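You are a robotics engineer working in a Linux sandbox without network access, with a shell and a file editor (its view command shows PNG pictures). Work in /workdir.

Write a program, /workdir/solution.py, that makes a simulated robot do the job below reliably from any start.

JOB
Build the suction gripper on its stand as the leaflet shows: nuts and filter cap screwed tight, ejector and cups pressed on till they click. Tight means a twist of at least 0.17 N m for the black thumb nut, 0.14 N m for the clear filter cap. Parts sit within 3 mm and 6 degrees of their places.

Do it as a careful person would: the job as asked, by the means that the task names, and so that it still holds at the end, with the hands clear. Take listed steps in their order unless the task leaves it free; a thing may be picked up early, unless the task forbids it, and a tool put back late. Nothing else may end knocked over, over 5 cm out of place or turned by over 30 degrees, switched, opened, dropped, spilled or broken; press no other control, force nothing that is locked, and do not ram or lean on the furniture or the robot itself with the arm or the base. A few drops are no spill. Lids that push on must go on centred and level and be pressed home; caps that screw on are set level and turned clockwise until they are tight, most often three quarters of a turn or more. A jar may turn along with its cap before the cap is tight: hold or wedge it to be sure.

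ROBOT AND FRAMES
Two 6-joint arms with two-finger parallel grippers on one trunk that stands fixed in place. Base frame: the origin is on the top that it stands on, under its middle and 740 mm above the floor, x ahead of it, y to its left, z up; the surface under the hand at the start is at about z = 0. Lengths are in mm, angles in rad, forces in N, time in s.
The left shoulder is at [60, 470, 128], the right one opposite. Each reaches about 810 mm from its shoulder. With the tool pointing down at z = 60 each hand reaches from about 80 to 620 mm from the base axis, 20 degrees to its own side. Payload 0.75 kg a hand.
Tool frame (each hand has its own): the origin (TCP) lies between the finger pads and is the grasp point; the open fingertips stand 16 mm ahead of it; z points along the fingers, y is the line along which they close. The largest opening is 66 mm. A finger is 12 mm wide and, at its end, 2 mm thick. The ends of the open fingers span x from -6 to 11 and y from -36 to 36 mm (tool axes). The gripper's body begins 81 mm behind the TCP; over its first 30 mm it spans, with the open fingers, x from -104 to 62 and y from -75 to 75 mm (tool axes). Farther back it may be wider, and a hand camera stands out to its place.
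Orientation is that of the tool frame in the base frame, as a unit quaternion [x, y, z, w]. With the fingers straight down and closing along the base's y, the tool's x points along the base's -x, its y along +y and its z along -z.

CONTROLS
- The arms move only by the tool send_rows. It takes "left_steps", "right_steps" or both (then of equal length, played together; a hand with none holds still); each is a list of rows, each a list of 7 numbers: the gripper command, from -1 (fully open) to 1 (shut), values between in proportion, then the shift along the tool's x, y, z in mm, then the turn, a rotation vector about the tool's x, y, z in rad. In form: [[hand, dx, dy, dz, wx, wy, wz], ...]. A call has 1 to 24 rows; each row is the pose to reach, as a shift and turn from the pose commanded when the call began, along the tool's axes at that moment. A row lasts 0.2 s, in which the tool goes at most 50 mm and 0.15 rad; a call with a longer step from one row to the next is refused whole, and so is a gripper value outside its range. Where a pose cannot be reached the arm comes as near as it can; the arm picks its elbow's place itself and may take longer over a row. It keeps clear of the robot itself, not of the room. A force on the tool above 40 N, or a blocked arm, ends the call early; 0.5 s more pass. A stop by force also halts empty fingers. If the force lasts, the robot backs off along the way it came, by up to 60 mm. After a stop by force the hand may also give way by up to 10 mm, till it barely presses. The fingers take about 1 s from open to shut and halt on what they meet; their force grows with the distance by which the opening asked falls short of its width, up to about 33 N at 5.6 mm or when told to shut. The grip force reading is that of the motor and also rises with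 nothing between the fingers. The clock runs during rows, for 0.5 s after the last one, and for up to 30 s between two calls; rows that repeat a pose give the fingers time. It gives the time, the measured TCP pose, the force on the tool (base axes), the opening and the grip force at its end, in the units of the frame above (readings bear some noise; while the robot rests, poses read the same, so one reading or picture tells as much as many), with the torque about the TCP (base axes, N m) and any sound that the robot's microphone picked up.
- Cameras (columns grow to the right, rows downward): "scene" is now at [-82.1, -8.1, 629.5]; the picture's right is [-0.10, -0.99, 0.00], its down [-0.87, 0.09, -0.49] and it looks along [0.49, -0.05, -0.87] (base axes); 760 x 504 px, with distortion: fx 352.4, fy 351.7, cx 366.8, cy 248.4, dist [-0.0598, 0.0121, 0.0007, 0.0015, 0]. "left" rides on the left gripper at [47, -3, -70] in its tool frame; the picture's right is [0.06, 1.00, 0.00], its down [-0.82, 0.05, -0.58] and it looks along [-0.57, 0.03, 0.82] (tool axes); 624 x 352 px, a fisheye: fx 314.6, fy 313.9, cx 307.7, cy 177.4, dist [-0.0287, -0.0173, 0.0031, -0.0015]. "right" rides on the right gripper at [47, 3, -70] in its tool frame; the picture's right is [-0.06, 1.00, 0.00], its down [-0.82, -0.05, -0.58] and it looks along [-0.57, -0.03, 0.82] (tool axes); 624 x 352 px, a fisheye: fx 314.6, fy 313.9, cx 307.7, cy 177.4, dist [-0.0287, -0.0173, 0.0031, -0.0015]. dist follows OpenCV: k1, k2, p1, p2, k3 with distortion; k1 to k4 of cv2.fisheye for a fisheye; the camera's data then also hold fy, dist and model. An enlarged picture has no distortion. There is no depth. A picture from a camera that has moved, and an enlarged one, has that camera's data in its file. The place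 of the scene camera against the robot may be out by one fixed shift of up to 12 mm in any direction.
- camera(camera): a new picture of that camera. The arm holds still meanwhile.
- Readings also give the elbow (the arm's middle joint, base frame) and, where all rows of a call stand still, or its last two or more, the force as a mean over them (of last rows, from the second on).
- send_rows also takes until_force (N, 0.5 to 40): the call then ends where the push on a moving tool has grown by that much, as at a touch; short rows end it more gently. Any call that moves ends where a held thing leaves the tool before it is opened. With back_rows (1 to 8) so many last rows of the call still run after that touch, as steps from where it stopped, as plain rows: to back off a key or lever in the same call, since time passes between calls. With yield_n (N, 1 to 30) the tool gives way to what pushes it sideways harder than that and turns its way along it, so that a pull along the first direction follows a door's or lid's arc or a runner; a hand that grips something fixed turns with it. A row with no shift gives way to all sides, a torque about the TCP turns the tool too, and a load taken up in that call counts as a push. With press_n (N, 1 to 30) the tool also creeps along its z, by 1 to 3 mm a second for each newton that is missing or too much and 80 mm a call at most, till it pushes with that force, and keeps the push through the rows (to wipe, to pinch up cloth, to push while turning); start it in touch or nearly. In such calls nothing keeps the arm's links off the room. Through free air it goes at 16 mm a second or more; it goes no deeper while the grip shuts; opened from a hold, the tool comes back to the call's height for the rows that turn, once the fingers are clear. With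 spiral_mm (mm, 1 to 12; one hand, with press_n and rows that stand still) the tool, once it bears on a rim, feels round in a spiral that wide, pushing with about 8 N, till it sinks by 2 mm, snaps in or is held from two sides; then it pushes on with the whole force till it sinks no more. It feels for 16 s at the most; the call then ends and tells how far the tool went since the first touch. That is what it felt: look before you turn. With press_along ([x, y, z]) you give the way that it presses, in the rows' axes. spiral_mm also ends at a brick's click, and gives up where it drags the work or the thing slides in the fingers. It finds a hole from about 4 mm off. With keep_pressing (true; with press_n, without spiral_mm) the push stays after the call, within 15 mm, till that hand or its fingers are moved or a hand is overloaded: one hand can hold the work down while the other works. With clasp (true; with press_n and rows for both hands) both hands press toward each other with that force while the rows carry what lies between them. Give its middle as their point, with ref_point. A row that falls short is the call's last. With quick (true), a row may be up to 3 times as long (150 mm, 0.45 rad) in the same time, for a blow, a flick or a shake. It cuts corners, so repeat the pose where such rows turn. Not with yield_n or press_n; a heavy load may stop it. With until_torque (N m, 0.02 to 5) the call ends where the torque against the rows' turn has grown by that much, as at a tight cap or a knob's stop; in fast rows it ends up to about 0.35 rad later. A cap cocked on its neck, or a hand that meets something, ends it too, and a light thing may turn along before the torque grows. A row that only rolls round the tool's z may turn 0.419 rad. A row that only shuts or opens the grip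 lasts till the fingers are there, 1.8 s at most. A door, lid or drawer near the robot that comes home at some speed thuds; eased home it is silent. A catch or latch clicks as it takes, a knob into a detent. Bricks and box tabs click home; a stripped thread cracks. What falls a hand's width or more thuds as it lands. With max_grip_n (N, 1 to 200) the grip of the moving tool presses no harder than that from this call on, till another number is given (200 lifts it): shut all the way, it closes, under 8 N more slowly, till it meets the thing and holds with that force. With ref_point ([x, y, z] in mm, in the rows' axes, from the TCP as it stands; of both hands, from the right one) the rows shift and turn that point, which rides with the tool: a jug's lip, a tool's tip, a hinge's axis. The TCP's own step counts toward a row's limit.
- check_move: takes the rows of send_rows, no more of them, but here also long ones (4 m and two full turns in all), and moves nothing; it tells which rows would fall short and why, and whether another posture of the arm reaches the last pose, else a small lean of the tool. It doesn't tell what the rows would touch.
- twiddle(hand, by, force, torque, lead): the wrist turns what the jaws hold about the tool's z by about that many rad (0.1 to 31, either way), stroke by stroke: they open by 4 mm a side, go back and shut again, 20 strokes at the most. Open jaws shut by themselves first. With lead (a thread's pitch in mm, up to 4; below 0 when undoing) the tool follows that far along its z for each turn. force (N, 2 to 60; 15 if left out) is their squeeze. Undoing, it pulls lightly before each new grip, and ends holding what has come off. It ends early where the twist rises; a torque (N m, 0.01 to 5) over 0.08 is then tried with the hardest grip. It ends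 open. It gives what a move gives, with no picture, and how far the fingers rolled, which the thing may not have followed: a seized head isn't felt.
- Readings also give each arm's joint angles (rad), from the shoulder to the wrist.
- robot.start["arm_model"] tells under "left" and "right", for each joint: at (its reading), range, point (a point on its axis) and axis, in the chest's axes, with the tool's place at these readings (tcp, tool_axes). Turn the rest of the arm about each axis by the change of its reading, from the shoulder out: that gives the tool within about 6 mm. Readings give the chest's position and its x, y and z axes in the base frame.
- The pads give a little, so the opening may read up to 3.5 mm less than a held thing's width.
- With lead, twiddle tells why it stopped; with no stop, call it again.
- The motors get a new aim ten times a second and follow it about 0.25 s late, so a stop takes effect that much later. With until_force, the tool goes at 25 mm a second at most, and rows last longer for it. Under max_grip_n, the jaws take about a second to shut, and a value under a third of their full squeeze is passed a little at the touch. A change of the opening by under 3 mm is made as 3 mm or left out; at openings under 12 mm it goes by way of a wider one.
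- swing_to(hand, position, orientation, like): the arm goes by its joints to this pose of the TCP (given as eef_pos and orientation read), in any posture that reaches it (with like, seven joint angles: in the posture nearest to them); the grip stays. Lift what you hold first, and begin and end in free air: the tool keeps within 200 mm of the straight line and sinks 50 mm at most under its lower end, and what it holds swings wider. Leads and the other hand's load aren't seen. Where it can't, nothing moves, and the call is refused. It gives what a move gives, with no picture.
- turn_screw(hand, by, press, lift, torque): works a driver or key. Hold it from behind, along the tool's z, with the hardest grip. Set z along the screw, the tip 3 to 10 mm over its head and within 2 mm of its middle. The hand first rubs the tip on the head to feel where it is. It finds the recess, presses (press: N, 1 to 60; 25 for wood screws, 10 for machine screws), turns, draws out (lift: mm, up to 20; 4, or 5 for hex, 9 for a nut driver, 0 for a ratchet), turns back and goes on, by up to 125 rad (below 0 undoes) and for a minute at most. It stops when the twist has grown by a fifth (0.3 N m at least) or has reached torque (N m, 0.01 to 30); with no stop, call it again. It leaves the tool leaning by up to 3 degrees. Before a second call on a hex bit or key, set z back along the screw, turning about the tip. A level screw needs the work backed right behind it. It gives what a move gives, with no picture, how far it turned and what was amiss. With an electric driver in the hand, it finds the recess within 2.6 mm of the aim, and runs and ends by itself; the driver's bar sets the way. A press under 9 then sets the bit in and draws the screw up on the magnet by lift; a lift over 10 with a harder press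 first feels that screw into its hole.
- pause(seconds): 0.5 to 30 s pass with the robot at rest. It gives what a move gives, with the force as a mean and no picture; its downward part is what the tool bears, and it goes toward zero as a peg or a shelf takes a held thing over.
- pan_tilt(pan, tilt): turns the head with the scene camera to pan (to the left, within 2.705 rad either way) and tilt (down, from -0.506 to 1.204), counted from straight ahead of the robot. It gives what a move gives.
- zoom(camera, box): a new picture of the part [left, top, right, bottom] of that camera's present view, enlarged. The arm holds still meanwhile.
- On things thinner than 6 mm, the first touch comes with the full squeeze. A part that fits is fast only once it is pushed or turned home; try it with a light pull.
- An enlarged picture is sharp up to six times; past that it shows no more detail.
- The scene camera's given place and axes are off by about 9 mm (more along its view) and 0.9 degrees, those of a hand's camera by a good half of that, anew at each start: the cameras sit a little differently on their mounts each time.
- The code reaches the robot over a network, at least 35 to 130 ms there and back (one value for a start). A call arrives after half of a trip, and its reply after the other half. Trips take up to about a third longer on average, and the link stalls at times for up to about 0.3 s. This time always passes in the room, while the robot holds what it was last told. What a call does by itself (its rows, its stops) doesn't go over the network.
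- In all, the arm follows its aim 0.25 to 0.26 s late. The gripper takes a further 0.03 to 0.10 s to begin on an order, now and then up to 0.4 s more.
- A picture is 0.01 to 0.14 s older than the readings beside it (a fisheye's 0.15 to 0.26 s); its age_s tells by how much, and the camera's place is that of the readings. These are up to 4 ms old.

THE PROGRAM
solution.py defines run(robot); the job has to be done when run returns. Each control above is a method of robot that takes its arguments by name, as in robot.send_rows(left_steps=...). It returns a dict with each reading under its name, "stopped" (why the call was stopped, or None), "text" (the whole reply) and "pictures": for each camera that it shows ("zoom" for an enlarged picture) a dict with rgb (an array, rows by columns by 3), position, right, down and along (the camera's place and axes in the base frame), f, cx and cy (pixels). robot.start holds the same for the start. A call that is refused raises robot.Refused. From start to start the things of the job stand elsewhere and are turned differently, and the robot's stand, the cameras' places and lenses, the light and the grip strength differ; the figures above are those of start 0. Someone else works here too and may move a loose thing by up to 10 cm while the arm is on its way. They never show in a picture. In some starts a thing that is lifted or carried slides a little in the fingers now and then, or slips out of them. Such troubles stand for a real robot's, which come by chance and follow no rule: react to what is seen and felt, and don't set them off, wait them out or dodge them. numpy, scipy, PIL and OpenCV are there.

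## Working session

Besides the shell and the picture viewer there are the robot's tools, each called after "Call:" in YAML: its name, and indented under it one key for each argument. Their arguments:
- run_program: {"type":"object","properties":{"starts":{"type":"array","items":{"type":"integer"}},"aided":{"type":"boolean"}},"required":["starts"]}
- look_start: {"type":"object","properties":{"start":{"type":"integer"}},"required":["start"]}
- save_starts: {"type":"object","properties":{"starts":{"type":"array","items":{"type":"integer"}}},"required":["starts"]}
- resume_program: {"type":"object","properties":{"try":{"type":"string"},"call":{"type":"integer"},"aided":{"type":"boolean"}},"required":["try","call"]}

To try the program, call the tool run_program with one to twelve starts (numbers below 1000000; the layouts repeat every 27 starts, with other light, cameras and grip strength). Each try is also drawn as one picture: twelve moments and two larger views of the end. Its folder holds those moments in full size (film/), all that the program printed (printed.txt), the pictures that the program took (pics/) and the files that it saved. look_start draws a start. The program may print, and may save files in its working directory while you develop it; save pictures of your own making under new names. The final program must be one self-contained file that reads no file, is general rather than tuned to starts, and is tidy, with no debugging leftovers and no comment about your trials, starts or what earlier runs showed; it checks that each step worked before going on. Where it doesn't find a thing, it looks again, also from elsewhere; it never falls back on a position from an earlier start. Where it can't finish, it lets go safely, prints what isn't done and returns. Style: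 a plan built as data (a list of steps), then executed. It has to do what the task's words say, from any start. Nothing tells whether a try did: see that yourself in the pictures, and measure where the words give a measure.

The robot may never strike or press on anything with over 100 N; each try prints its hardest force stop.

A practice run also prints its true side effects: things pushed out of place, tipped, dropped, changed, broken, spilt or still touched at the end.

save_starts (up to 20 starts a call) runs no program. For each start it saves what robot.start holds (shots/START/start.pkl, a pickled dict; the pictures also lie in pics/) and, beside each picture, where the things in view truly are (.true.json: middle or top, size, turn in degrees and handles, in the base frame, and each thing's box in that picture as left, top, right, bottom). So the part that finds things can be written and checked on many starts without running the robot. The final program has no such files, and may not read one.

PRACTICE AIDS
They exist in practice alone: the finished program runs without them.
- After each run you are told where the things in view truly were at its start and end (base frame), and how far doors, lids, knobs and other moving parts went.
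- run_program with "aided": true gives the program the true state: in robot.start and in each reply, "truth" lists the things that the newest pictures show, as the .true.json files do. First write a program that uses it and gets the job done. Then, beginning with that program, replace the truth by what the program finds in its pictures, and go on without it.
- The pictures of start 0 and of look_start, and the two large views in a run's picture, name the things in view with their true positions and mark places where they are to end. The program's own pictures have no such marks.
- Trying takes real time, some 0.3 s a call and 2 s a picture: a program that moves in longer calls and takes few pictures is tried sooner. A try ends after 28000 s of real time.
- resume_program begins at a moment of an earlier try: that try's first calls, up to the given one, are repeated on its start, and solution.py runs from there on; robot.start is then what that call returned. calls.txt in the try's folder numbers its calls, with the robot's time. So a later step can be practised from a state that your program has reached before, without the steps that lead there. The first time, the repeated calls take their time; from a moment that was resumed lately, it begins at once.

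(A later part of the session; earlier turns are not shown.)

```bash
cd /workdir; cat src/00_head.py src/25_drawings.py src/30_views.py
```

```text
"""Builds the suction gripper on its stand, as its leaflet shows.

The head camera surveys the bench and the hand cameras correct the arms' readings. Each part is found by fitting
its drawing to the pictures, stood up if it lies, measured in the fingers, lined up by sight and then pushed or
screwed home. PLAN, at the end, lists the steps; each is checked before the next one begins.
"""
import collections
import functools
import itertools

import cv2
import numpy as np
from scipy.linalg import block_diag
from scipy.spatial import ConvexHull
from scipy.spatial.transform import Rotation

DEGREE = np.pi / 180
# ---------------------------------------------------------------- drawings (mm; z is up as built)

PIN_PLACES = ((-43.0, 0.0), (81.0, -20.0))
STUD_PLACES = ((-104.0, 0.0), (18.0, 0.0))
PLUNGER_PLACES = ((-68.0, 16.0), (-18.0, 16.0), (-68.0, -16.0), (-18.0, -16.0))
BOSS_PLACE, POCKET_PLACE = (101.0, 0.0), (59.0, 5.0)
STAND_TOP = 28.0

STAND = Shape(
    block((-108, 107), (-45, 45), (0, 10.6), "grey"),
    block((-93, -23), (-24, 24), (10.6, 27), "light"),
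    block((47, 97), (-27, 24), (10.6, 27), "light"),
    block((-130.6, 130.2), (-13, 13), (0, 2.3), "grey"),
    *[Lathe([(3, 27), (3, 40.2), (1.3, 43)], at=place) for place in PIN_PLACES])
MANIFOLD = Shape(
    block((-121, 121), (-28, 28), (0, 20), "blue"),
    Lathe([(12, 20), (12, 27), (11, 28), (3, 28), (3, 37.5), (1.6, 40)], at=BOSS_PLACE),
    *[Lathe([(7, 20), (7, 23), (3, 23), (3, 44), (2, 46)], at=place) for place in STUD_PLACES],
    *[Opening((*place, 20), 5.35) for place in PLUNGER_PLACES],
    *[Opening((*place, 20), 3.5) for place in PIN_PLACES],
    Opening((*POCKET_PLACE, 20), (5.4, 12.4)))
KEEPER = Shape(
    block((-74, 74), (-26, 26), (0, 8), "light"),
    *[Opening((x, y, 8), 5.5) for x in (-25, 25) for y in (-16, 16)],
    *[Opening((x, 0, 8), 3.5) for x in (-61, 61)])
KEEPER_REST = Shape(block((-60, 60), (-17, 17), (0, 12), "pink"))
LONG_TRAY = Shape(
    block((-120, 120), (-30, 30), (0, 14), "pink"),
    Opening((-2, 0, 14), 8.0), Opening((100, 5, 14), (6.0, 13.0)))
WIDE_TRAY = Shape(
    block((-95, 95), (-45, 45), (0, 18), "pink"),
    *[Opening((x, y, 18), radius) for x in (-69, -23, 23, 69) for y, radius in ((24, 8.0), (-24, 5.7))])
PLUNGER = Shape(
    Lathe([(4.2, 0), (5, 1), (5, 12), (8, 12), (8, 15), (5, 15), (5, 29)], "yellow"),
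    Lathe([(4.8, 29), (4.8, 42)]),
    Lathe([(5, 42), (5, 44.5), (3, 46), (3, 52.7), (1.6, 55)], "yellow"))
NUT = Shape(Lathe([(7, 0), (7, 5), (11.7, 5), (11.7, 15)], "dark"),
            Opening((0, 0, 15), 4.0), Opening((0, 0, 0), 4.0, facing=-1))
FILTER = Shape(Lathe([(7, 0), (7, 22)], "grey"), Opening((0, 0, 22), 3.5), Opening((0, 0, 0), 3.5, facing=-1))
CAP = Shape(Lathe([(16.2, 0), (16.2, 12)], "dark"), Lathe([(15.3, 12), (15.3, 36)], "grey"),
            Opening((0, 0, 0), 12.5, facing=-1))
CUP = Shape(Lathe([(7, 0), (7, 11), (10.5, 14), (8.1, 17), (10.5, 20), (8.1, 22.5), (11, 27)], "red"),
            Opening((0, 0, 0), 3.2, facing=-1))
EJECTOR = Shape(
    block((-9, 9), (-20, 20), (8, 37), "grey"), block((-5, 5), (-7, 17), (0, 8), "dark"),
    Lathe([(6.9, 37), (6.9, 55.5)], "yellow", at=(0, 9.7)),
    Lathe([(5.2, 37), (5.2, 44), (4.3, 44), (4.3, 53)], at=(0, -10.7)),
    Lathe([(4.6, 53), (4.6, 56)], "blue", at=(0, -10.7)))
LEAFLET = Shape(Prism([(x, y, z) for x in (-210, 210) for y, z in ((0, 0), (146, 265), (193, 0))], "light"), spacing=3)
ARM_BASE = Shape(
    Prism([(a * x, b * y, z) for x, y in ((101.6, 42.1), (42.1, 101.6))
           for a in (-1, 1) for b in (-1, 1) for z in (0, 7.5)], "dark"),
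    block((-140, -60), (-55.3, 55.3), (0, 7.5), "dark"),
    rough=[Lathe([(68, 7), (68, 128)]), block((-200, -62), (-47, 47), (0, 70))], spacing=3)
MAST = Shape(
    Lathe([(54, 0), (54, 12)], at=(4, 0)), block((-42, 46), (-42, 42), (0, 70)),
    Prism([(x, y, z) for x, z in ((-40, 70), (30, 70), (-125, 420), (-60, 420)) for y in (-24, 24)]), spacing=3)


@functools.cache
def hand_shape(opening):
    """A hand in its tool frame, with its fingers so many mm apart."""
    blade = [(x, y, z) for z, xs, ys in ((16, (-1.6, 8.5), (0, 1.5)), (-25, (-16.5, 16.5), (4.3, 19.3)))
             for x in xs for y in ys]
    root = [(x, y, z) for z, half, outer in ((-24, 16.5, 20), (-38, 24, 29), (-81, 30, 29))
            for x in (-half, half) for y in (4.5, outer)]
    blades, roots = ([Prism([(x, side * (y + opening / 2), z) for x, y, z in corners], "dark") for side in (-1, 1)]
                     for corners in (blade, root))
    spur = Prism([(x, y, z) for x, z in ((-102, -96), (-64, -114), (-73, -134), (-111, -117)) for y in (-21, 21)])
    palm = [block((-28, 28), (-66, 66), (-105, -81)), block((-32, 32), (-32, 32), (-200, -105)), spur]
    return Shape(*blades, rough=[*roots, *palm], spacing=16)


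@functools.cache
def hand_points(opening):
    """Points on the fingers' blades, and on the rest of the hand with its camera."""
    solids = [*hand_shape(opening).solids, block((32, 62), (-14, 14), (-105, -62))]
    return [np.vstack([solid.skin(step) for solid in group]) for group, step in ((solids[:2], 5), (solids[2:], 18))]
# ---------------------------------------------------------------- pictures and model fitting

BENCH_COLOUR = np.array([135.0, 152.0, 141.0])
FAINTEST_EDGE = 0.09
DRAWS = np.vstack([np.zeros(6), np.random.default_rng(0).normal(size=(3000, 6))])


def neutral(warm, cool):
    return [(0.055 + 0.6 * warm + 0.4 * cool) / 0.06, (0.13 - warm) / 0.1, (cool + 0.2) / 0.1, (0.25 - cool) / 0.1]


# Each test takes log(red / green), log(blue / green) and the log of the brightness against the bench's.
PAINT_TESTS = {
    "red": lambda warm, cool, level: [(warm - 2 * cool - 0.6) / 0.35, (warm - 0.42) / 0.2],
    "yellow": lambda warm, cool, level: [(-0.33 - cool) / 0.25, (0.45 - warm) / 0.2, (warm + 0.08) / 0.1],
    "blue": lambda warm, cool, level: [(cool - warm - 0.4) / 0.3],
    "pink": lambda warm, cool, level: [(warm - 0.12) / 0.12, (cool + 0.02) / 0.06, (0.65 - warm) / 0.2],
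    "dark": lambda warm, cool, level: [(-0.66 - level) / 0.4, (0.2 - np.abs(warm)) / 0.15, (0.2 - np.abs(cool)) / 0.15],
    "light": lambda warm, cool, level: [(level + 0.2) / 0.3, *neutral(warm, cool)],
    "grey": lambda warm, cool, level: neutral(warm, cool),
    "bench": lambda warm, cool, level: [-neutral(warm, cool)[0], (0.08 - cool) / 0.1, (cool + 0.3) / 0.1],
}


class View:
    """An enlarged (pinhole) picture, with the pose of its camera in the base frame and what rides with it."""

    def __init__(self, picture, pose, balance=(1.0, 1.0, 1.0)):
        self.rgb = picture["rgb"].astype(np.float32) * np.float32(balance)
        self.f, self.centre = picture["f"], np.array([picture["cx"], picture["cy"]])
        self.size = np.array(self.rgb.shape[1::-1])
        self.pose, self.riders = pose, []
        self.tone = cv2.GaussianBlur(np.sqrt(self.rgb + 4), (0, 0), 0.8)
        self.maps = {}

    @property
    def covers(self):
        return [Body(rider.shape, self.pose @ rider.pose) for rider in self.riders]

    def white_balance(self):
        """The gains that give the bench top its usual colour."""
        r, g, b = colours = np.log(self.rgb[::3, ::3].reshape(-1, 3).T + 6)
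        green = (g - 0.6 * r - 0.4 * b > 0.04) & (b - r < 0.35) & (g > 4.2)
        return BENCH_COLOUR / (np.exp(np.median(colours[:, green], 1)) - 6) if green.mean() > 0.05 else np.ones(3)

    def project(self, points):
        local = apply(inverse(self.pose), points)
        return local[..., :2] / np.maximum(local[..., 2:], 1e-3) * self.f + self.centre

    def rays(self, pixels):
        flat = (np.asarray(pixels, float) - self.centre) / self.f
        return np.concatenate([flat, np.ones_like(flat[..., :1])], -1) @ self.pose[:3, :3].T

    def on_level(self, pixels, z):
        rays = self.rays(pixels)
        return self.pose[:3, 3] + rays * (z - self.pose[2, 3]) / np.minimum(rays[..., 2:], -1e-3)

    def scale(self, point):
        """Pixels per mm at this point."""
        return self.f / max(apply(inverse(self.pose), point)[2], 20.0)

    def holds(self, pixels, margin=3):
        return ((pixels > margin) & (pixels < self.size - 1 - margin)).all(-1)

    def behind(self, points, body, depth=0.0):
        """Which points the body hides, if they lay deeper by so much along their lines of sight."""
        back, eye = inverse(body.pose), self.pose[:3, 3]
        return body.shape.hides(apply(back, points + depth * unit(points - eye)), apply(back, eye))

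    def share_seen(self, body, others):
        """How much of the body lies in the picture, with nothing known in front of it."""
        points = apply(body.pose, body.shape.dots)
        seen = self.holds(self.project(points))
        for other in (*others, *self.covers):
            if other is not body and seen.any():
                seen &= ~self.behind(points, other, -2.0)
        return seen.mean()

    def paint(self, name):
        """How much each pixel looks like this paint, from 0 to 1."""
        if "colour" not in self.maps:
            r, g, b = cv2.split(np.log(cv2.GaussianBlur(self.rgb, (0, 0), 1.0) + 6))
            self.maps["colour"] = r - g, b - g, (r + g + b) / 3 - np.log(BENCH_COLOUR.mean() + 6)
        if name not in self.maps:
            self.maps[name] = np.clip(np.minimum.reduce(PAINT_TESTS[name](*self.maps["colour"])) + 0.5, 0, 1)
        return self.maps[name]

    def grain(self, blur):
        """The direction (as a doubled angle) and clarity of the edges round each pixel."""
        blur = 1.5 ** round(np.log(max(blur, 1)) / np.log(1.5))
        if "grain" not in self.maps:
            gx, gy = (cv2.Sobel(self.tone, cv2.CV_32F, a, 1 - a, scale=1 / 8) for a in (1, 0))
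            xx, yy, xy = (cv2.transform(a * b, np.ones((1, 3))) for a, b in ((gx, gx), (gy, gy), (gx, gy)))
            self.maps["grain"] = np.dstack([xx - yy, 2 * xy]) / (xx + yy + 0.15 ** 2)[..., None]
        if blur not in self.maps:
            self.maps[blur] = cv2.GaussianBlur(self.maps["grain"], (0, 0), blur) * max(1, blur / 2)
        return self.maps[blur]

    def edges(self, body, others=(), step=6.0):
        """The body's edges that this view should show: local points, pixels, outward normals, paints."""
        local_eye = apply(inverse(body.pose), self.pose[:3, 3])
        spacing = max(step / self.scale(body.middle), body.shape.radius / 90)
        points, tangents, outs, paints = body.shape.edges(local_eye, spacing)
        world = apply(body.pose, points)
        pixels = self.project(world)
        keep = np.flatnonzero(self.holds(pixels))
        keep = keep[~body.shape.hides((points + 0.25 * outs)[keep], local_eye)]
        lifted = apply(body.pose, points + 0.25 * outs)
        for other in (*others, *self.covers):
            if other is not body and len(keep):
                keep = keep[~self.behind(lifted[keep], other)]
        along = self.project(world[keep] + 0.1 * tangents[keep] @ body.pose[:3, :3].T) - pixels[keep]
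        normals = unit(along[:, ::-1] * [1, -1])
        outward = ((self.project(lifted[keep]) - pixels[keep]) * normals).sum(1)
        return points[keep], pixels[keep], normals * np.where(outward < 0, -1, 1)[:, None], paints[keep]

    def sample(self, image, pixels):
        return cv2.remap(image, pixels.astype(np.float32), None, cv2.INTER_LINEAR, borderMode=cv2.BORDER_REPLICATE)

    def steps_across(self, pixels, normals, reach):
        """The three clearest steps in tone along each normal: their offsets and strengths."""
        offsets = np.arange(-reach - 2, reach + 3.0)
        line = pixels[:, None] + offsets[:, None] * normals[:, None]
        aside = (normals[:, ::-1] * [1, -1])[:, None] * 1.3
        tones = sum(self.sample(self.tone, line + k * aside) for k in (-1, 0, 1)) / 3
        slope = np.linalg.norm(tones[:, 2:] - tones[:, :-2], axis=2) / 2
        before, middle, after = slope[:, :-2], slope[:, 1:-1], slope[:, 2:]
        peaks = np.where((middle >= before) & (middle > after), middle, 0)
        place = offsets[2:-2] + 0.5 * (before - after) / np.minimum(before - 2 * middle + after, -1e-6)
        best = np.argsort(-peaks, 1)[:, :3]
        strength = np.take_along_axis(peaks, best, 1)
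        strength[(strength < FAINTEST_EDGE) | (strength < 0.25 * strength[:, :1])] = 0
        return np.take_along_axis(place, best, 1), strength


def stiffness(spread):
    """Information matrix of independent spreads (mm, mm, mm, degrees, degrees, degrees)."""
    return np.diag(1 / (np.array(spread, float) * [1, 1, 1, DEGREE, DEGREE, DEGREE]) ** 2)


def fit(views, bodies, free, others=(), reaches=(10, 5, 3), anchors=None):
    """Move the free bodies and views until the bodies' edges lie on the edges in the pictures.

    free maps a body or view to the information matrix, along its own axes, that ties it to its anchor, or else
    to its present pose. Returns the joint information matrix.
    """
    movers = list(free)
    anchors = [(anchors or {}).get(mover, mover.pose) for mover in movers]
    prior = block_diag(*free.values())
    information = prior
    for reach in reaches:
        marks = []
        for view in views:
            for body in bodies:
                points, pixels, normals, _ = view.edges(body, (*bodies, *others))
                if len(points):
                    places, strengths = view.steps_across(pixels, normals, reach)
                    levels = (pixels * normals).sum(1)[:, None] + places
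                    marks.append((view, body, points, normals, levels, strengths))
        for width in np.geomspace(reach * 1.3, max(reach * 0.45, 1.4), 5):
            information = prior.copy()
            pull = prior @ np.concatenate([offset(m.pose, a) for m, a in zip(movers, anchors)])
            for view, body, points, normals, levels, strengths in marks:
                relative = inverse(view.pose) @ body.pose
                local = apply(relative, points)
                flat = local[:, :2] / local[:, 2:]
                misses = ((flat * view.f + view.centre) * normals).sum(1)[:, None] - levels
                trust = np.clip(1 - (misses / width) ** 2, 0, 1) ** 2 * np.minimum(strengths / 0.35, 1)
                pick = trust.argmax(1)[:, None]
                miss, weight = (np.take_along_axis(v, pick, 1)[:, 0] for v in (misses, trust))
                slope = np.c_[normals, -(normals * flat).sum(1)] * view.f / local[:, 2:]
                rows = np.zeros((len(points), 6 * len(movers)))
                if body in free:
                    own, k = slope @ relative[:3, :3], 6 * movers.index(body)
                    rows[:, k:k + 6] = np.c_[own, np.cross(points, own)]
                if view in free:
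                    k = 6 * movers.index(view)
                    rows[:, k:k + 6] = -np.c_[slope, np.cross(local, slope)]
                weight = weight / (0.35 * width) ** 2 * min(1, 80 / max(weight.sum(), 1))
                information += rows.T @ (rows * weight[:, None])
                pull += rows.T @ (miss * weight)
            step = -np.linalg.solve(information, pull)
            for k, mover in enumerate(movers):
                mover.pose = nudged(mover.pose, step[6 * k:6 * k + 6])
    return information


def camera_pose(picture):
    axes = np.c_[picture["right"], picture["down"], picture["along"]]
    return frame(Rotation.from_matrix(axes).as_matrix(), picture["position"])


def stitched(pictures):
    """One picture made of enlargements from a camera that stood still."""
    f = np.mean([picture["f"] for picture in pictures])
    spans = np.array([(np.array([(0, 0), p["rgb"].shape[1::-1]]) - [p["cx"], p["cy"]]) * f / p["f"] for p in pictures])
    low = spans[:, 0].min(0)
    width, height = (spans[:, 1].max(0) - low).astype(int)
    canvas = np.zeros((height, width, 3), np.uint8)
    for picture, (corner, _) in zip(pictures, spans):
        placing = np.c_[np.eye(2) * f / picture["f"], corner - low]
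        cv2.warpAffine(picture["rgb"], placing, (width, height), canvas, cv2.INTER_LINEAR, cv2.BORDER_TRANSPARENT)
    return dict(pictures[0], rgb=canvas, f=f, cx=-low[0], cy=-low[1])


def agreement(view, bodies, moves, blur, others=()):
    """For each rigid move of the bodies, how well their edges and paints agree with the picture (1 is perfect)."""
    marks = [view.edges(body, (*bodies, *others)) for body in bodies]
    points = np.vstack([apply(body.pose, mark[0]) for body, mark in zip(bodies, marks)])
    normals, paints = (np.concatenate([mark[k] for mark in marks]) for k in (2, 3))
    if len(points) < 4:
        return np.zeros(len(moves))
    seen = (inverse(view.pose) @ moves).astype(np.float32)
    local = points.astype(np.float32) @ seen[:, :3, :3].transpose(0, 2, 1) + seen[:, None, :3, 3]
    pixels = local[..., :2] / np.maximum(local[..., 2:], 1) * np.float32(view.f) + view.centre.astype(np.float32)
    weights = np.c_[normals[:, 0] ** 2 - normals[:, 1] ** 2, 2 * normals[:, 0] * normals[:, 1]].astype(np.float32)
    lines = (np.einsum("mpk,pk->mp", view.sample(view.grain(blur), pixels), weights) * view.holds(pixels)).sum(1)
    contrast = 0
    for paint in set(paints) - {0}:
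        edge, out = pixels[:, paints == paint], normals[paints == paint].astype(np.float32) * (1.5 + blur)
        inside, outside = (view.sample(view.paint(PAINTS[paint]), edge + way * out) for way in (-1, 1))
        contrast = contrast + (inside - 0.7 * outside).sum(1)
    return 0.6 * lines / (len(points) + 6) + 0.5 * contrast / ((paints > 0).sum() + 4)


def shifts(reach, step):
    """Moves that cover a level disc."""
    marks = np.arange(-round(reach / step), round(reach / step) + 1) * step
    return np.array([shift(x, y) for x in marks for y in marks if np.hypot(x, y) <= reach + step / 2])


def tied(body, spread, axes=np.eye(3)):
    """The information matrix for a body whose middle may shift and turn by these spreads along the given axes."""
    turn = axes.T @ body.pose[:3, :3]
    lever = np.cross(np.eye(3), body.shape.middle).T
    motion = np.block([[turn, turn @ lever], [0 * turn, turn]])
    return motion.T @ stiffness(spread) @ motion


def locate(view, bodies, mover, information, others=(), loose=()):
    """Find the pose of the mover, which is the view or the one body, within the spread that its information allows.

    Loose bodies may give a little meanwhile. Returns the bodies' agreement there, and the information then.
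    """
    start, root = mover.pose, np.linalg.cholesky(np.linalg.inv(information))
    middles = np.array([body.middle for body in bodies])
    depth = max(np.linalg.norm(middles - view.pose[:3, 3], axis=1).min(), 80)
    lever = depth if mover is view else mover.shape.radius
    spread = np.linalg.norm(root * np.repeat([1, lever], 3)[:, None]) * view.f / depth / 1.5
    best, share = np.zeros(6), 1.3
    while share * spread > 2.5:
        draws = best + share * DRAWS[:3000 if share > 1 and spread > 10 else 900]
        steps = draws @ root.T
        nudges = np.tile(np.eye(4), (len(steps), 1, 1))
        nudges[:, :3, :3], nudges[:, :3, 3] = Rotation.from_rotvec(steps[:, 3:]).as_matrix(), steps[:, :3]
        moves = mover.pose @ np.linalg.inv(start @ nudges) if mover is view else start @ nudges @ inverse(mover.pose)
        scores = agreement(view, bodies, moves, np.clip(share * spread / 4, 1.5, 8), others)
        choice = (scores - 0.003 * (draws ** 2).sum(1)).argmax()
        best, mover.pose, share = draws[choice], start @ nudges[choice], share * 0.42
    kept = {body: body.pose for body in loose}
    free = {mover: information} | {body: tied(body, (0.8, 0.8, 0.2, 0.05, 0.05, 0.25)) for body in loose}
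    known = fit([view], bodies, free, others, (6, 4, 2), {mover: start})
    result = float(agreement(view, bodies, np.eye(4)[None], 1.5, others)[0])
    for body, pose in kept.items():
        body.pose = pose
    return result, np.linalg.inv(np.linalg.inv(known)[:6, :6])
```

```bash
cd /workdir; cat src/35_things.py
```

```text
# ---------------------------------------------------------------- kinds of things, and finding them

ROUND = 24
POOR_SCORE, FAIR_SCORE, GOOD_SCORE = 0.34, 0.45, 0.58
BACKBOARD = 130
SOFT_GRIP, FULL_GRIP = 10, 200


class Kind:
    """A kind of thing: its shape, the patch of paint that gives it away, and the ways it rests on a level top."""

    def __init__(self, name, shape, paint, patch, mark, count=1, rests=(np.eye(3),), rare=(), folds=1, lift=0):
        self.name, self.shape, self.count, self.folds, self.lift = name, shape, count, folds, lift
        self.paint, self.patch, self.mark = paint, np.array(patch), np.array(mark, float)
        self.small, self.squeeze = shape.radius < 50, SOFT_GRIP if name == "cup" else FULL_GRIP
        self.rests, self.rare = ([self.resting(turn) for turn in turns] for turns in (rests, rare))

    def resting(self, turn):
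        """The pose with this turn that has its lowest point at z = 0 and its middle over the origin."""
        middle = turn @ self.shape.middle
        return frame(turn, (-middle[0], -middle[1], -(self.shape.skin @ turn[2]).min()))

    def turned(self, rest, step):
        """The rest in all the headings that can be told apart."""
        folds = self.folds if abs(rest[2, 2]) > 0.99 else 1
        return [frame(rot_z(yaw * DEGREE)) @ rest for yaw in np.arange(0, 360 / folds, step)]

    def like(self, pose, other):
        """Of the poses that look the same as this one, the nearest to the other."""
        turn = pose[:3, :3].T @ other[:3, :3]
        spin, step = np.arctan2(turn[1, 0] - turn[0, 1], turn[0, 0] + turn[1, 1]), 2 * np.pi / self.folds
        return pose @ frame(rot_z(spin if self.folds == ROUND else round(spin / step) * step))

    def squared(self, pose):
        """A pose that looks the same; a round thing's y axis is made level."""
        side = np.cross(UP, pose[:3, 2]) if abs(pose[2, 2]) < 0.995 else np.array([0.0, 1.0, 0.0])
        return self.like(pose, frame(swing(pose[:3, 1], unit(side)) @ pose[:3, :3])) if self.folds == ROUND else pose


def tipped(*degrees):
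    return [rot_x(angle * DEGREE) for angle in degrees]


KINDS = {kind.name: kind for kind in (
    Kind("leaflet", LEAFLET, "light", (420, 40), (0, 20, 0)),
    Kind("manifold", MANIFOLD, "blue", (242, 62), (0, 0, 12)),
    Kind("stand", STAND, "grey", (215, 94), (0, 0, 7)),
    Kind("wide tray", WIDE_TRAY, "pink", (192, 98), (0, 0, 10)),
    Kind("long tray", LONG_TRAY, "pink", (242, 66), (0, 0, 8)),
    Kind("keeper", KEEPER, "light", (148, 52), (0, 0, 8), folds=2, lift=12),
    Kind("ejector", EJECTOR, "yellow", (14, 14), (0, 9.7, 47), 1,
         [rot_y(np.pi / 2), rot_y(-np.pi / 2), np.eye(3)], tipped(90, -90)),
    Kind("cup", CUP, "red", (20, 20), (0, 0, 15), 4, tipped(0, 88, 180), tipped(60, 120), ROUND),
    Kind("plunger", PLUNGER, "yellow", (14, 14), (0, 0, 15), 4, tipped(0), tipped(30, 55, 78, 98), ROUND),
    Kind("cap", CAP, "grey", (32, 32), (0, 0, 20), 1, tipped(0), tipped(92, 180), ROUND),
    Kind("nut", NUT, "dark", (20, 20), (0, 0, 10), 2, tipped(0, 90, 180), tipped(45), ROUND),
    Kind("filter", FILTER, "light", (14, 14), (0, 0, 17), 1, tipped(0), tipped(90), ROUND))}


class Thing(Body):
    def __init__(self, kind, pose):
        super().__init__(kind.shape, pose)
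        self.kind, self.origin, self.score, self.fitted, self.lost = kind, pose, 0.0, False, False


class Relief:
    """The height of what stands on the bench, cell by cell."""

    CELL, CORNER, SIZE = 2.0, np.array([-260.0, -760.0]), (540, 760)

    def __init__(self, bodies):
        heights = np.zeros(self.SIZE, np.float32)
        for body in bodies:
            skin = body.skin
            np.maximum.at(heights, self.cells(skin), skin[:, 2].astype(np.float32))
        self.widened = {0: cv2.morphologyEx(heights, cv2.MORPH_CLOSE, np.ones((3, 3), np.uint8))}

    def cells(self, points):
        cells = ((points[..., :2] - self.CORNER) / self.CELL + 0.5).astype(int)
        return tuple(np.clip(cells[..., k], 0, size - 1) for k, size in enumerate(self.SIZE))

    def grown(self, margin):
        """The greatest height within the margin of each cell; a margin below 0 gives the least."""
        if margin not in self.widened:
            size = 2 * round(abs(margin) / self.CELL) + 1
            disc = cv2.getStructuringElement(cv2.MORPH_ELLIPSE if size < 30 else cv2.MORPH_RECT, (size, size))
            self.widened[margin] = (cv2.dilate if margin > 0 else cv2.erode)(self.widened[0], disc)
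        return self.widened[margin]

    def at(self, points, margin=0):
        return self.grown(margin)[self.cells(points)]


def level_grid(middle, reach, cell):
    marks = np.arange(-reach, reach + cell / 2, cell)
    return np.stack(np.meshgrid(marks + middle[0], marks + middle[1], middle[2:], indexing="ij"), -1)[:, :, 0]


def patches(view, kind, middle, reach):
    """Where the picture shows a patch of the kind's paint and size: points and headings, the clearest first."""
    cell = 2.0 if kind.small else 4.0
    grid = level_grid((*middle[:2], kind.mark[2] + kind.lift), reach, cell)
    pixels = view.project(grid)
    paint = view.sample(view.paint(kind.paint), pixels) * view.holds(pixels)
    inner, outer = (tuple(((kind.patch[::-1] + rim) / cell / 2).astype(int) * 2 + 1) for rim in (-2, 6 * cell))
    share, size, found = np.prod(inner) / np.prod(outer), len(grid), []
    for yaw in (0,) if kind.small else range(0, 180, 3):
        turning = cv2.getRotationMatrix2D(((size - 1) / 2,) * 2, -yaw, 1)
        turned = cv2.warpAffine(paint, turning, (size, size))
        inside = cv2.blur(turned, inner)
        contrast = inside - 0.85 * (cv2.blur(turned, outer) - share * inside) / (1 - share)
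        peaks = (contrast > 0.22) & (contrast >= cv2.dilate(contrast, np.ones((9, 9))))
        for row, column in np.argwhere(peaks):
            point = grid[size // 2, size // 2] + rot_z(yaw * DEGREE) @ (grid[row, column] - grid[size // 2, size // 2])
            found.append((contrast[row, column], point, yaw * DEGREE))
    return [(point, yaw) for _, point, yaw in sorted(found, key=lambda entry: -entry[0])]


def score(view, body, others):
    return float(agreement(view, [body], np.eye(4)[None], max(1.0, 0.5 * view.scale(body.middle)), others)[0])


class Bench:
    """Everything known about the bench and what stands on it."""

    def __init__(self):
        self.fixtures = [Body(ARM_BASE, shift(*shoulder[:2])) for shoulder in SHOULDERS.values()]
        self.fixtures.append(Body(MAST, np.eye(4)))
        self.things, self.low, self.high = [], Relief.CORNER, np.array([800.0, 750.0])

    def bodies(self, without=()):
        return [body for body in self.fixtures + self.things if body not in without]

    def named(self, name):
        return [thing for thing in self.things if thing.kind.name == name]

    def loose(self, name):
        return [thing for thing in self.named(name) if not thing.fitted]

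    def landmarks(self):
        return [thing for thing in self.things if not thing.kind.small and thing.kind.name != "leaflet"]

    def relief(self, without=()):
        """The relief of all that is known, with a wall to the right of the bench and a board behind it."""
        relief = Relief(self.bodies(without))
        far, right = relief.cells(np.array([self.high[0], self.low[1]]))
        relief.widened[0][far:], relief.widened[0][:, :right] = BACKBOARD, 2000
        return relief

    def trace(self, view):
        """Take the edges of the bench top from a picture of all of it."""
        grid = level_grid((300, 0, 0), 760, 4)
        pixels = view.project(grid)
        green = (view.sample(view.paint("bench"), pixels) > 0.6) & view.holds(pixels)
        green = cv2.morphologyEx(green.astype(np.uint8), cv2.MORPH_OPEN, np.ones((7, 7), np.uint8))
        _, labels, sizes, _ = cv2.connectedComponentsWithStats(cv2.dilate(green, np.ones((25, 25), np.uint8)))
        top = grid[(green > 0) & (labels == 1 + sizes[1:, cv2.CC_STAT_AREA].argmax())][:, :2]
        self.low, self.high = top.min(0), top.max(0)

    def inset(self, points):
        """How far points lie inside the bench's edges."""
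        return np.minimum(points[..., :2] - self.low, self.high - points[..., :2]).min(-1)

    def candidates(self, view, kind, known, middle=(280, 0), reach=680, rare=False):
        """Things of this kind that the picture may show among the known bodies, each with its score."""
        slabs = [body for body in known if isinstance(body, Thing) and not body.kind.small]
        ground = Relief(slabs)
        tops = {round(body.pose[2, 3] + solid.corners[:, 2].max()) for body in slabs
                for solid in body.shape.solids if isinstance(solid, Prism)}
        levels = sorted(top for top in tops | {0} if top < 70) if kind.small else [kind.lift]
        screens = [body for body in (*known, *view.covers) if body not in slabs or body.kind.name == "leaflet"]
        found, tried, wanted = [], [], kind.count - sum(body in known for body in self.named(kind.name))
        for point, yaw in patches(view, kind, middle, reach):
            if len(tried) > (24 if kind.small else 8) or sum(thing.score > GOOD_SCORE for thing in found) >= wanted:
                break
            if (self.inset(point) < 3 or any(norm(point - other) < 0.6 * kind.patch[1] for other in tried)
                    or any(view.behind(point[None], body, 40 * kind.small)[0] for body in screens)):
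                continue
            tried.append(point)
            near = [body for body in known if norm(body.middle - point) < body.shape.radius + kind.shape.radius + 90]
            guesses = []
            for rest, level in itertools.product(kind.rare if rare else kind.rests, levels):
                mark = view.on_level(view.project(point), level + apply(rest, kind.mark)[2])
                if kind.small and not ground.at(mark, -14) - 2 < level < ground.at(mark, 14) + 2:
                    continue
                turns = kind.turned(rest, 300 / kind.shape.radius) if kind.small else [frame(rot_z(yaw + a)) for a in (0, np.pi)]
                poses = [shift(*(mark - apply(turn, kind.mark))) @ turn for turn in turns]
                guesses.append(self.best_guess(view, kind, poses, near))
                guesses[-1].score -= self.misfit(guesses[-1], ground) / 2
            guesses = [guess for guess in sorted(guesses, key=lambda guess: -guess.score)[:4] if guess.score > 0.27]
            for thing in guesses:
                lean = 8 if rare else 0.05
                fit([view], [thing], {thing: tied(thing, (4, 4, 0.05 + rare, lean, lean, 10))}, near, (7, 4, 2))
                thing.score = score(view, thing, near) - 0.05 * rare - self.misfit(thing, ground)
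            if guesses:
                found.append(max(guesses, key=lambda guess: guess.score))
                screens += [found[-1]] * (found[-1].score > GOOD_SCORE)
        return found

    @staticmethod
    def best_guess(view, kind, poses, near):
        scale, step = view.scale(poses[0][:3, 3]), 2.0 if kind.small else 3.0
        moves, best = shifts(8 * step, step), Thing(kind, poses[0])
        for pose in poses:
            scores = agreement(view, [Body(kind.shape, pose)], moves, 0.6 * step * scale, near)
            if scores.max() > best.score:
                best.pose, best.score = moves[scores.argmax()] @ pose, scores.max()
        return best

    @staticmethod
    def misfit(thing, ground):
        """A penalty for sinking into what is known, or for floating beside it."""
        skin = thing.skin
        sunk = (ground.at(skin, -2) - skin[:, 2]).max()
        afloat = skin[:, 2].min() - ground.at(thing.middle, 4) if thing.kind.small else 0
        return float(np.clip(max(sunk, afloat) - 2.5, 0, 6) * 0.04)

    def add_best(self, view, candidates):
        """Take in the best candidates that don't overlap what is there, up to each kind's count."""
        for thing in sorted(candidates, key=lambda candidate: -candidate.score):
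            if thing.score > FAIR_SCORE and len(self.named(thing.kind.name)) < thing.kind.count:
                if not any(overlap(view, thing, other) for other in self.things if other.kind.small == thing.kind.small):
                    self.things.append(thing)

    def missing(self, small):
        return [kind for kind in KINDS.values() if kind.small == small and len(self.named(kind.name)) < kind.count]

    def find_large(self, view):
        for kind in self.missing(small=False):
            self.add_best(view, self.candidates(view, kind, self.bodies()))

    def find_small(self, view, **region):
        for rare in (False, True):
            self.add_best(view, [thing for kind in self.missing(small=True)
                                 for thing in self.candidates(view, kind, self.bodies(), rare=rare, **region)])


def overlap(view, thing, other):
    """Whether the picture shows the thing's mark, or most of it, in the same place as the other."""
    shared = view.behind(apply(thing.pose, np.vstack([thing.kind.mark, thing.shape.dots])), other, 80)
    return shared[0] or shared.mean() > 0.5
```

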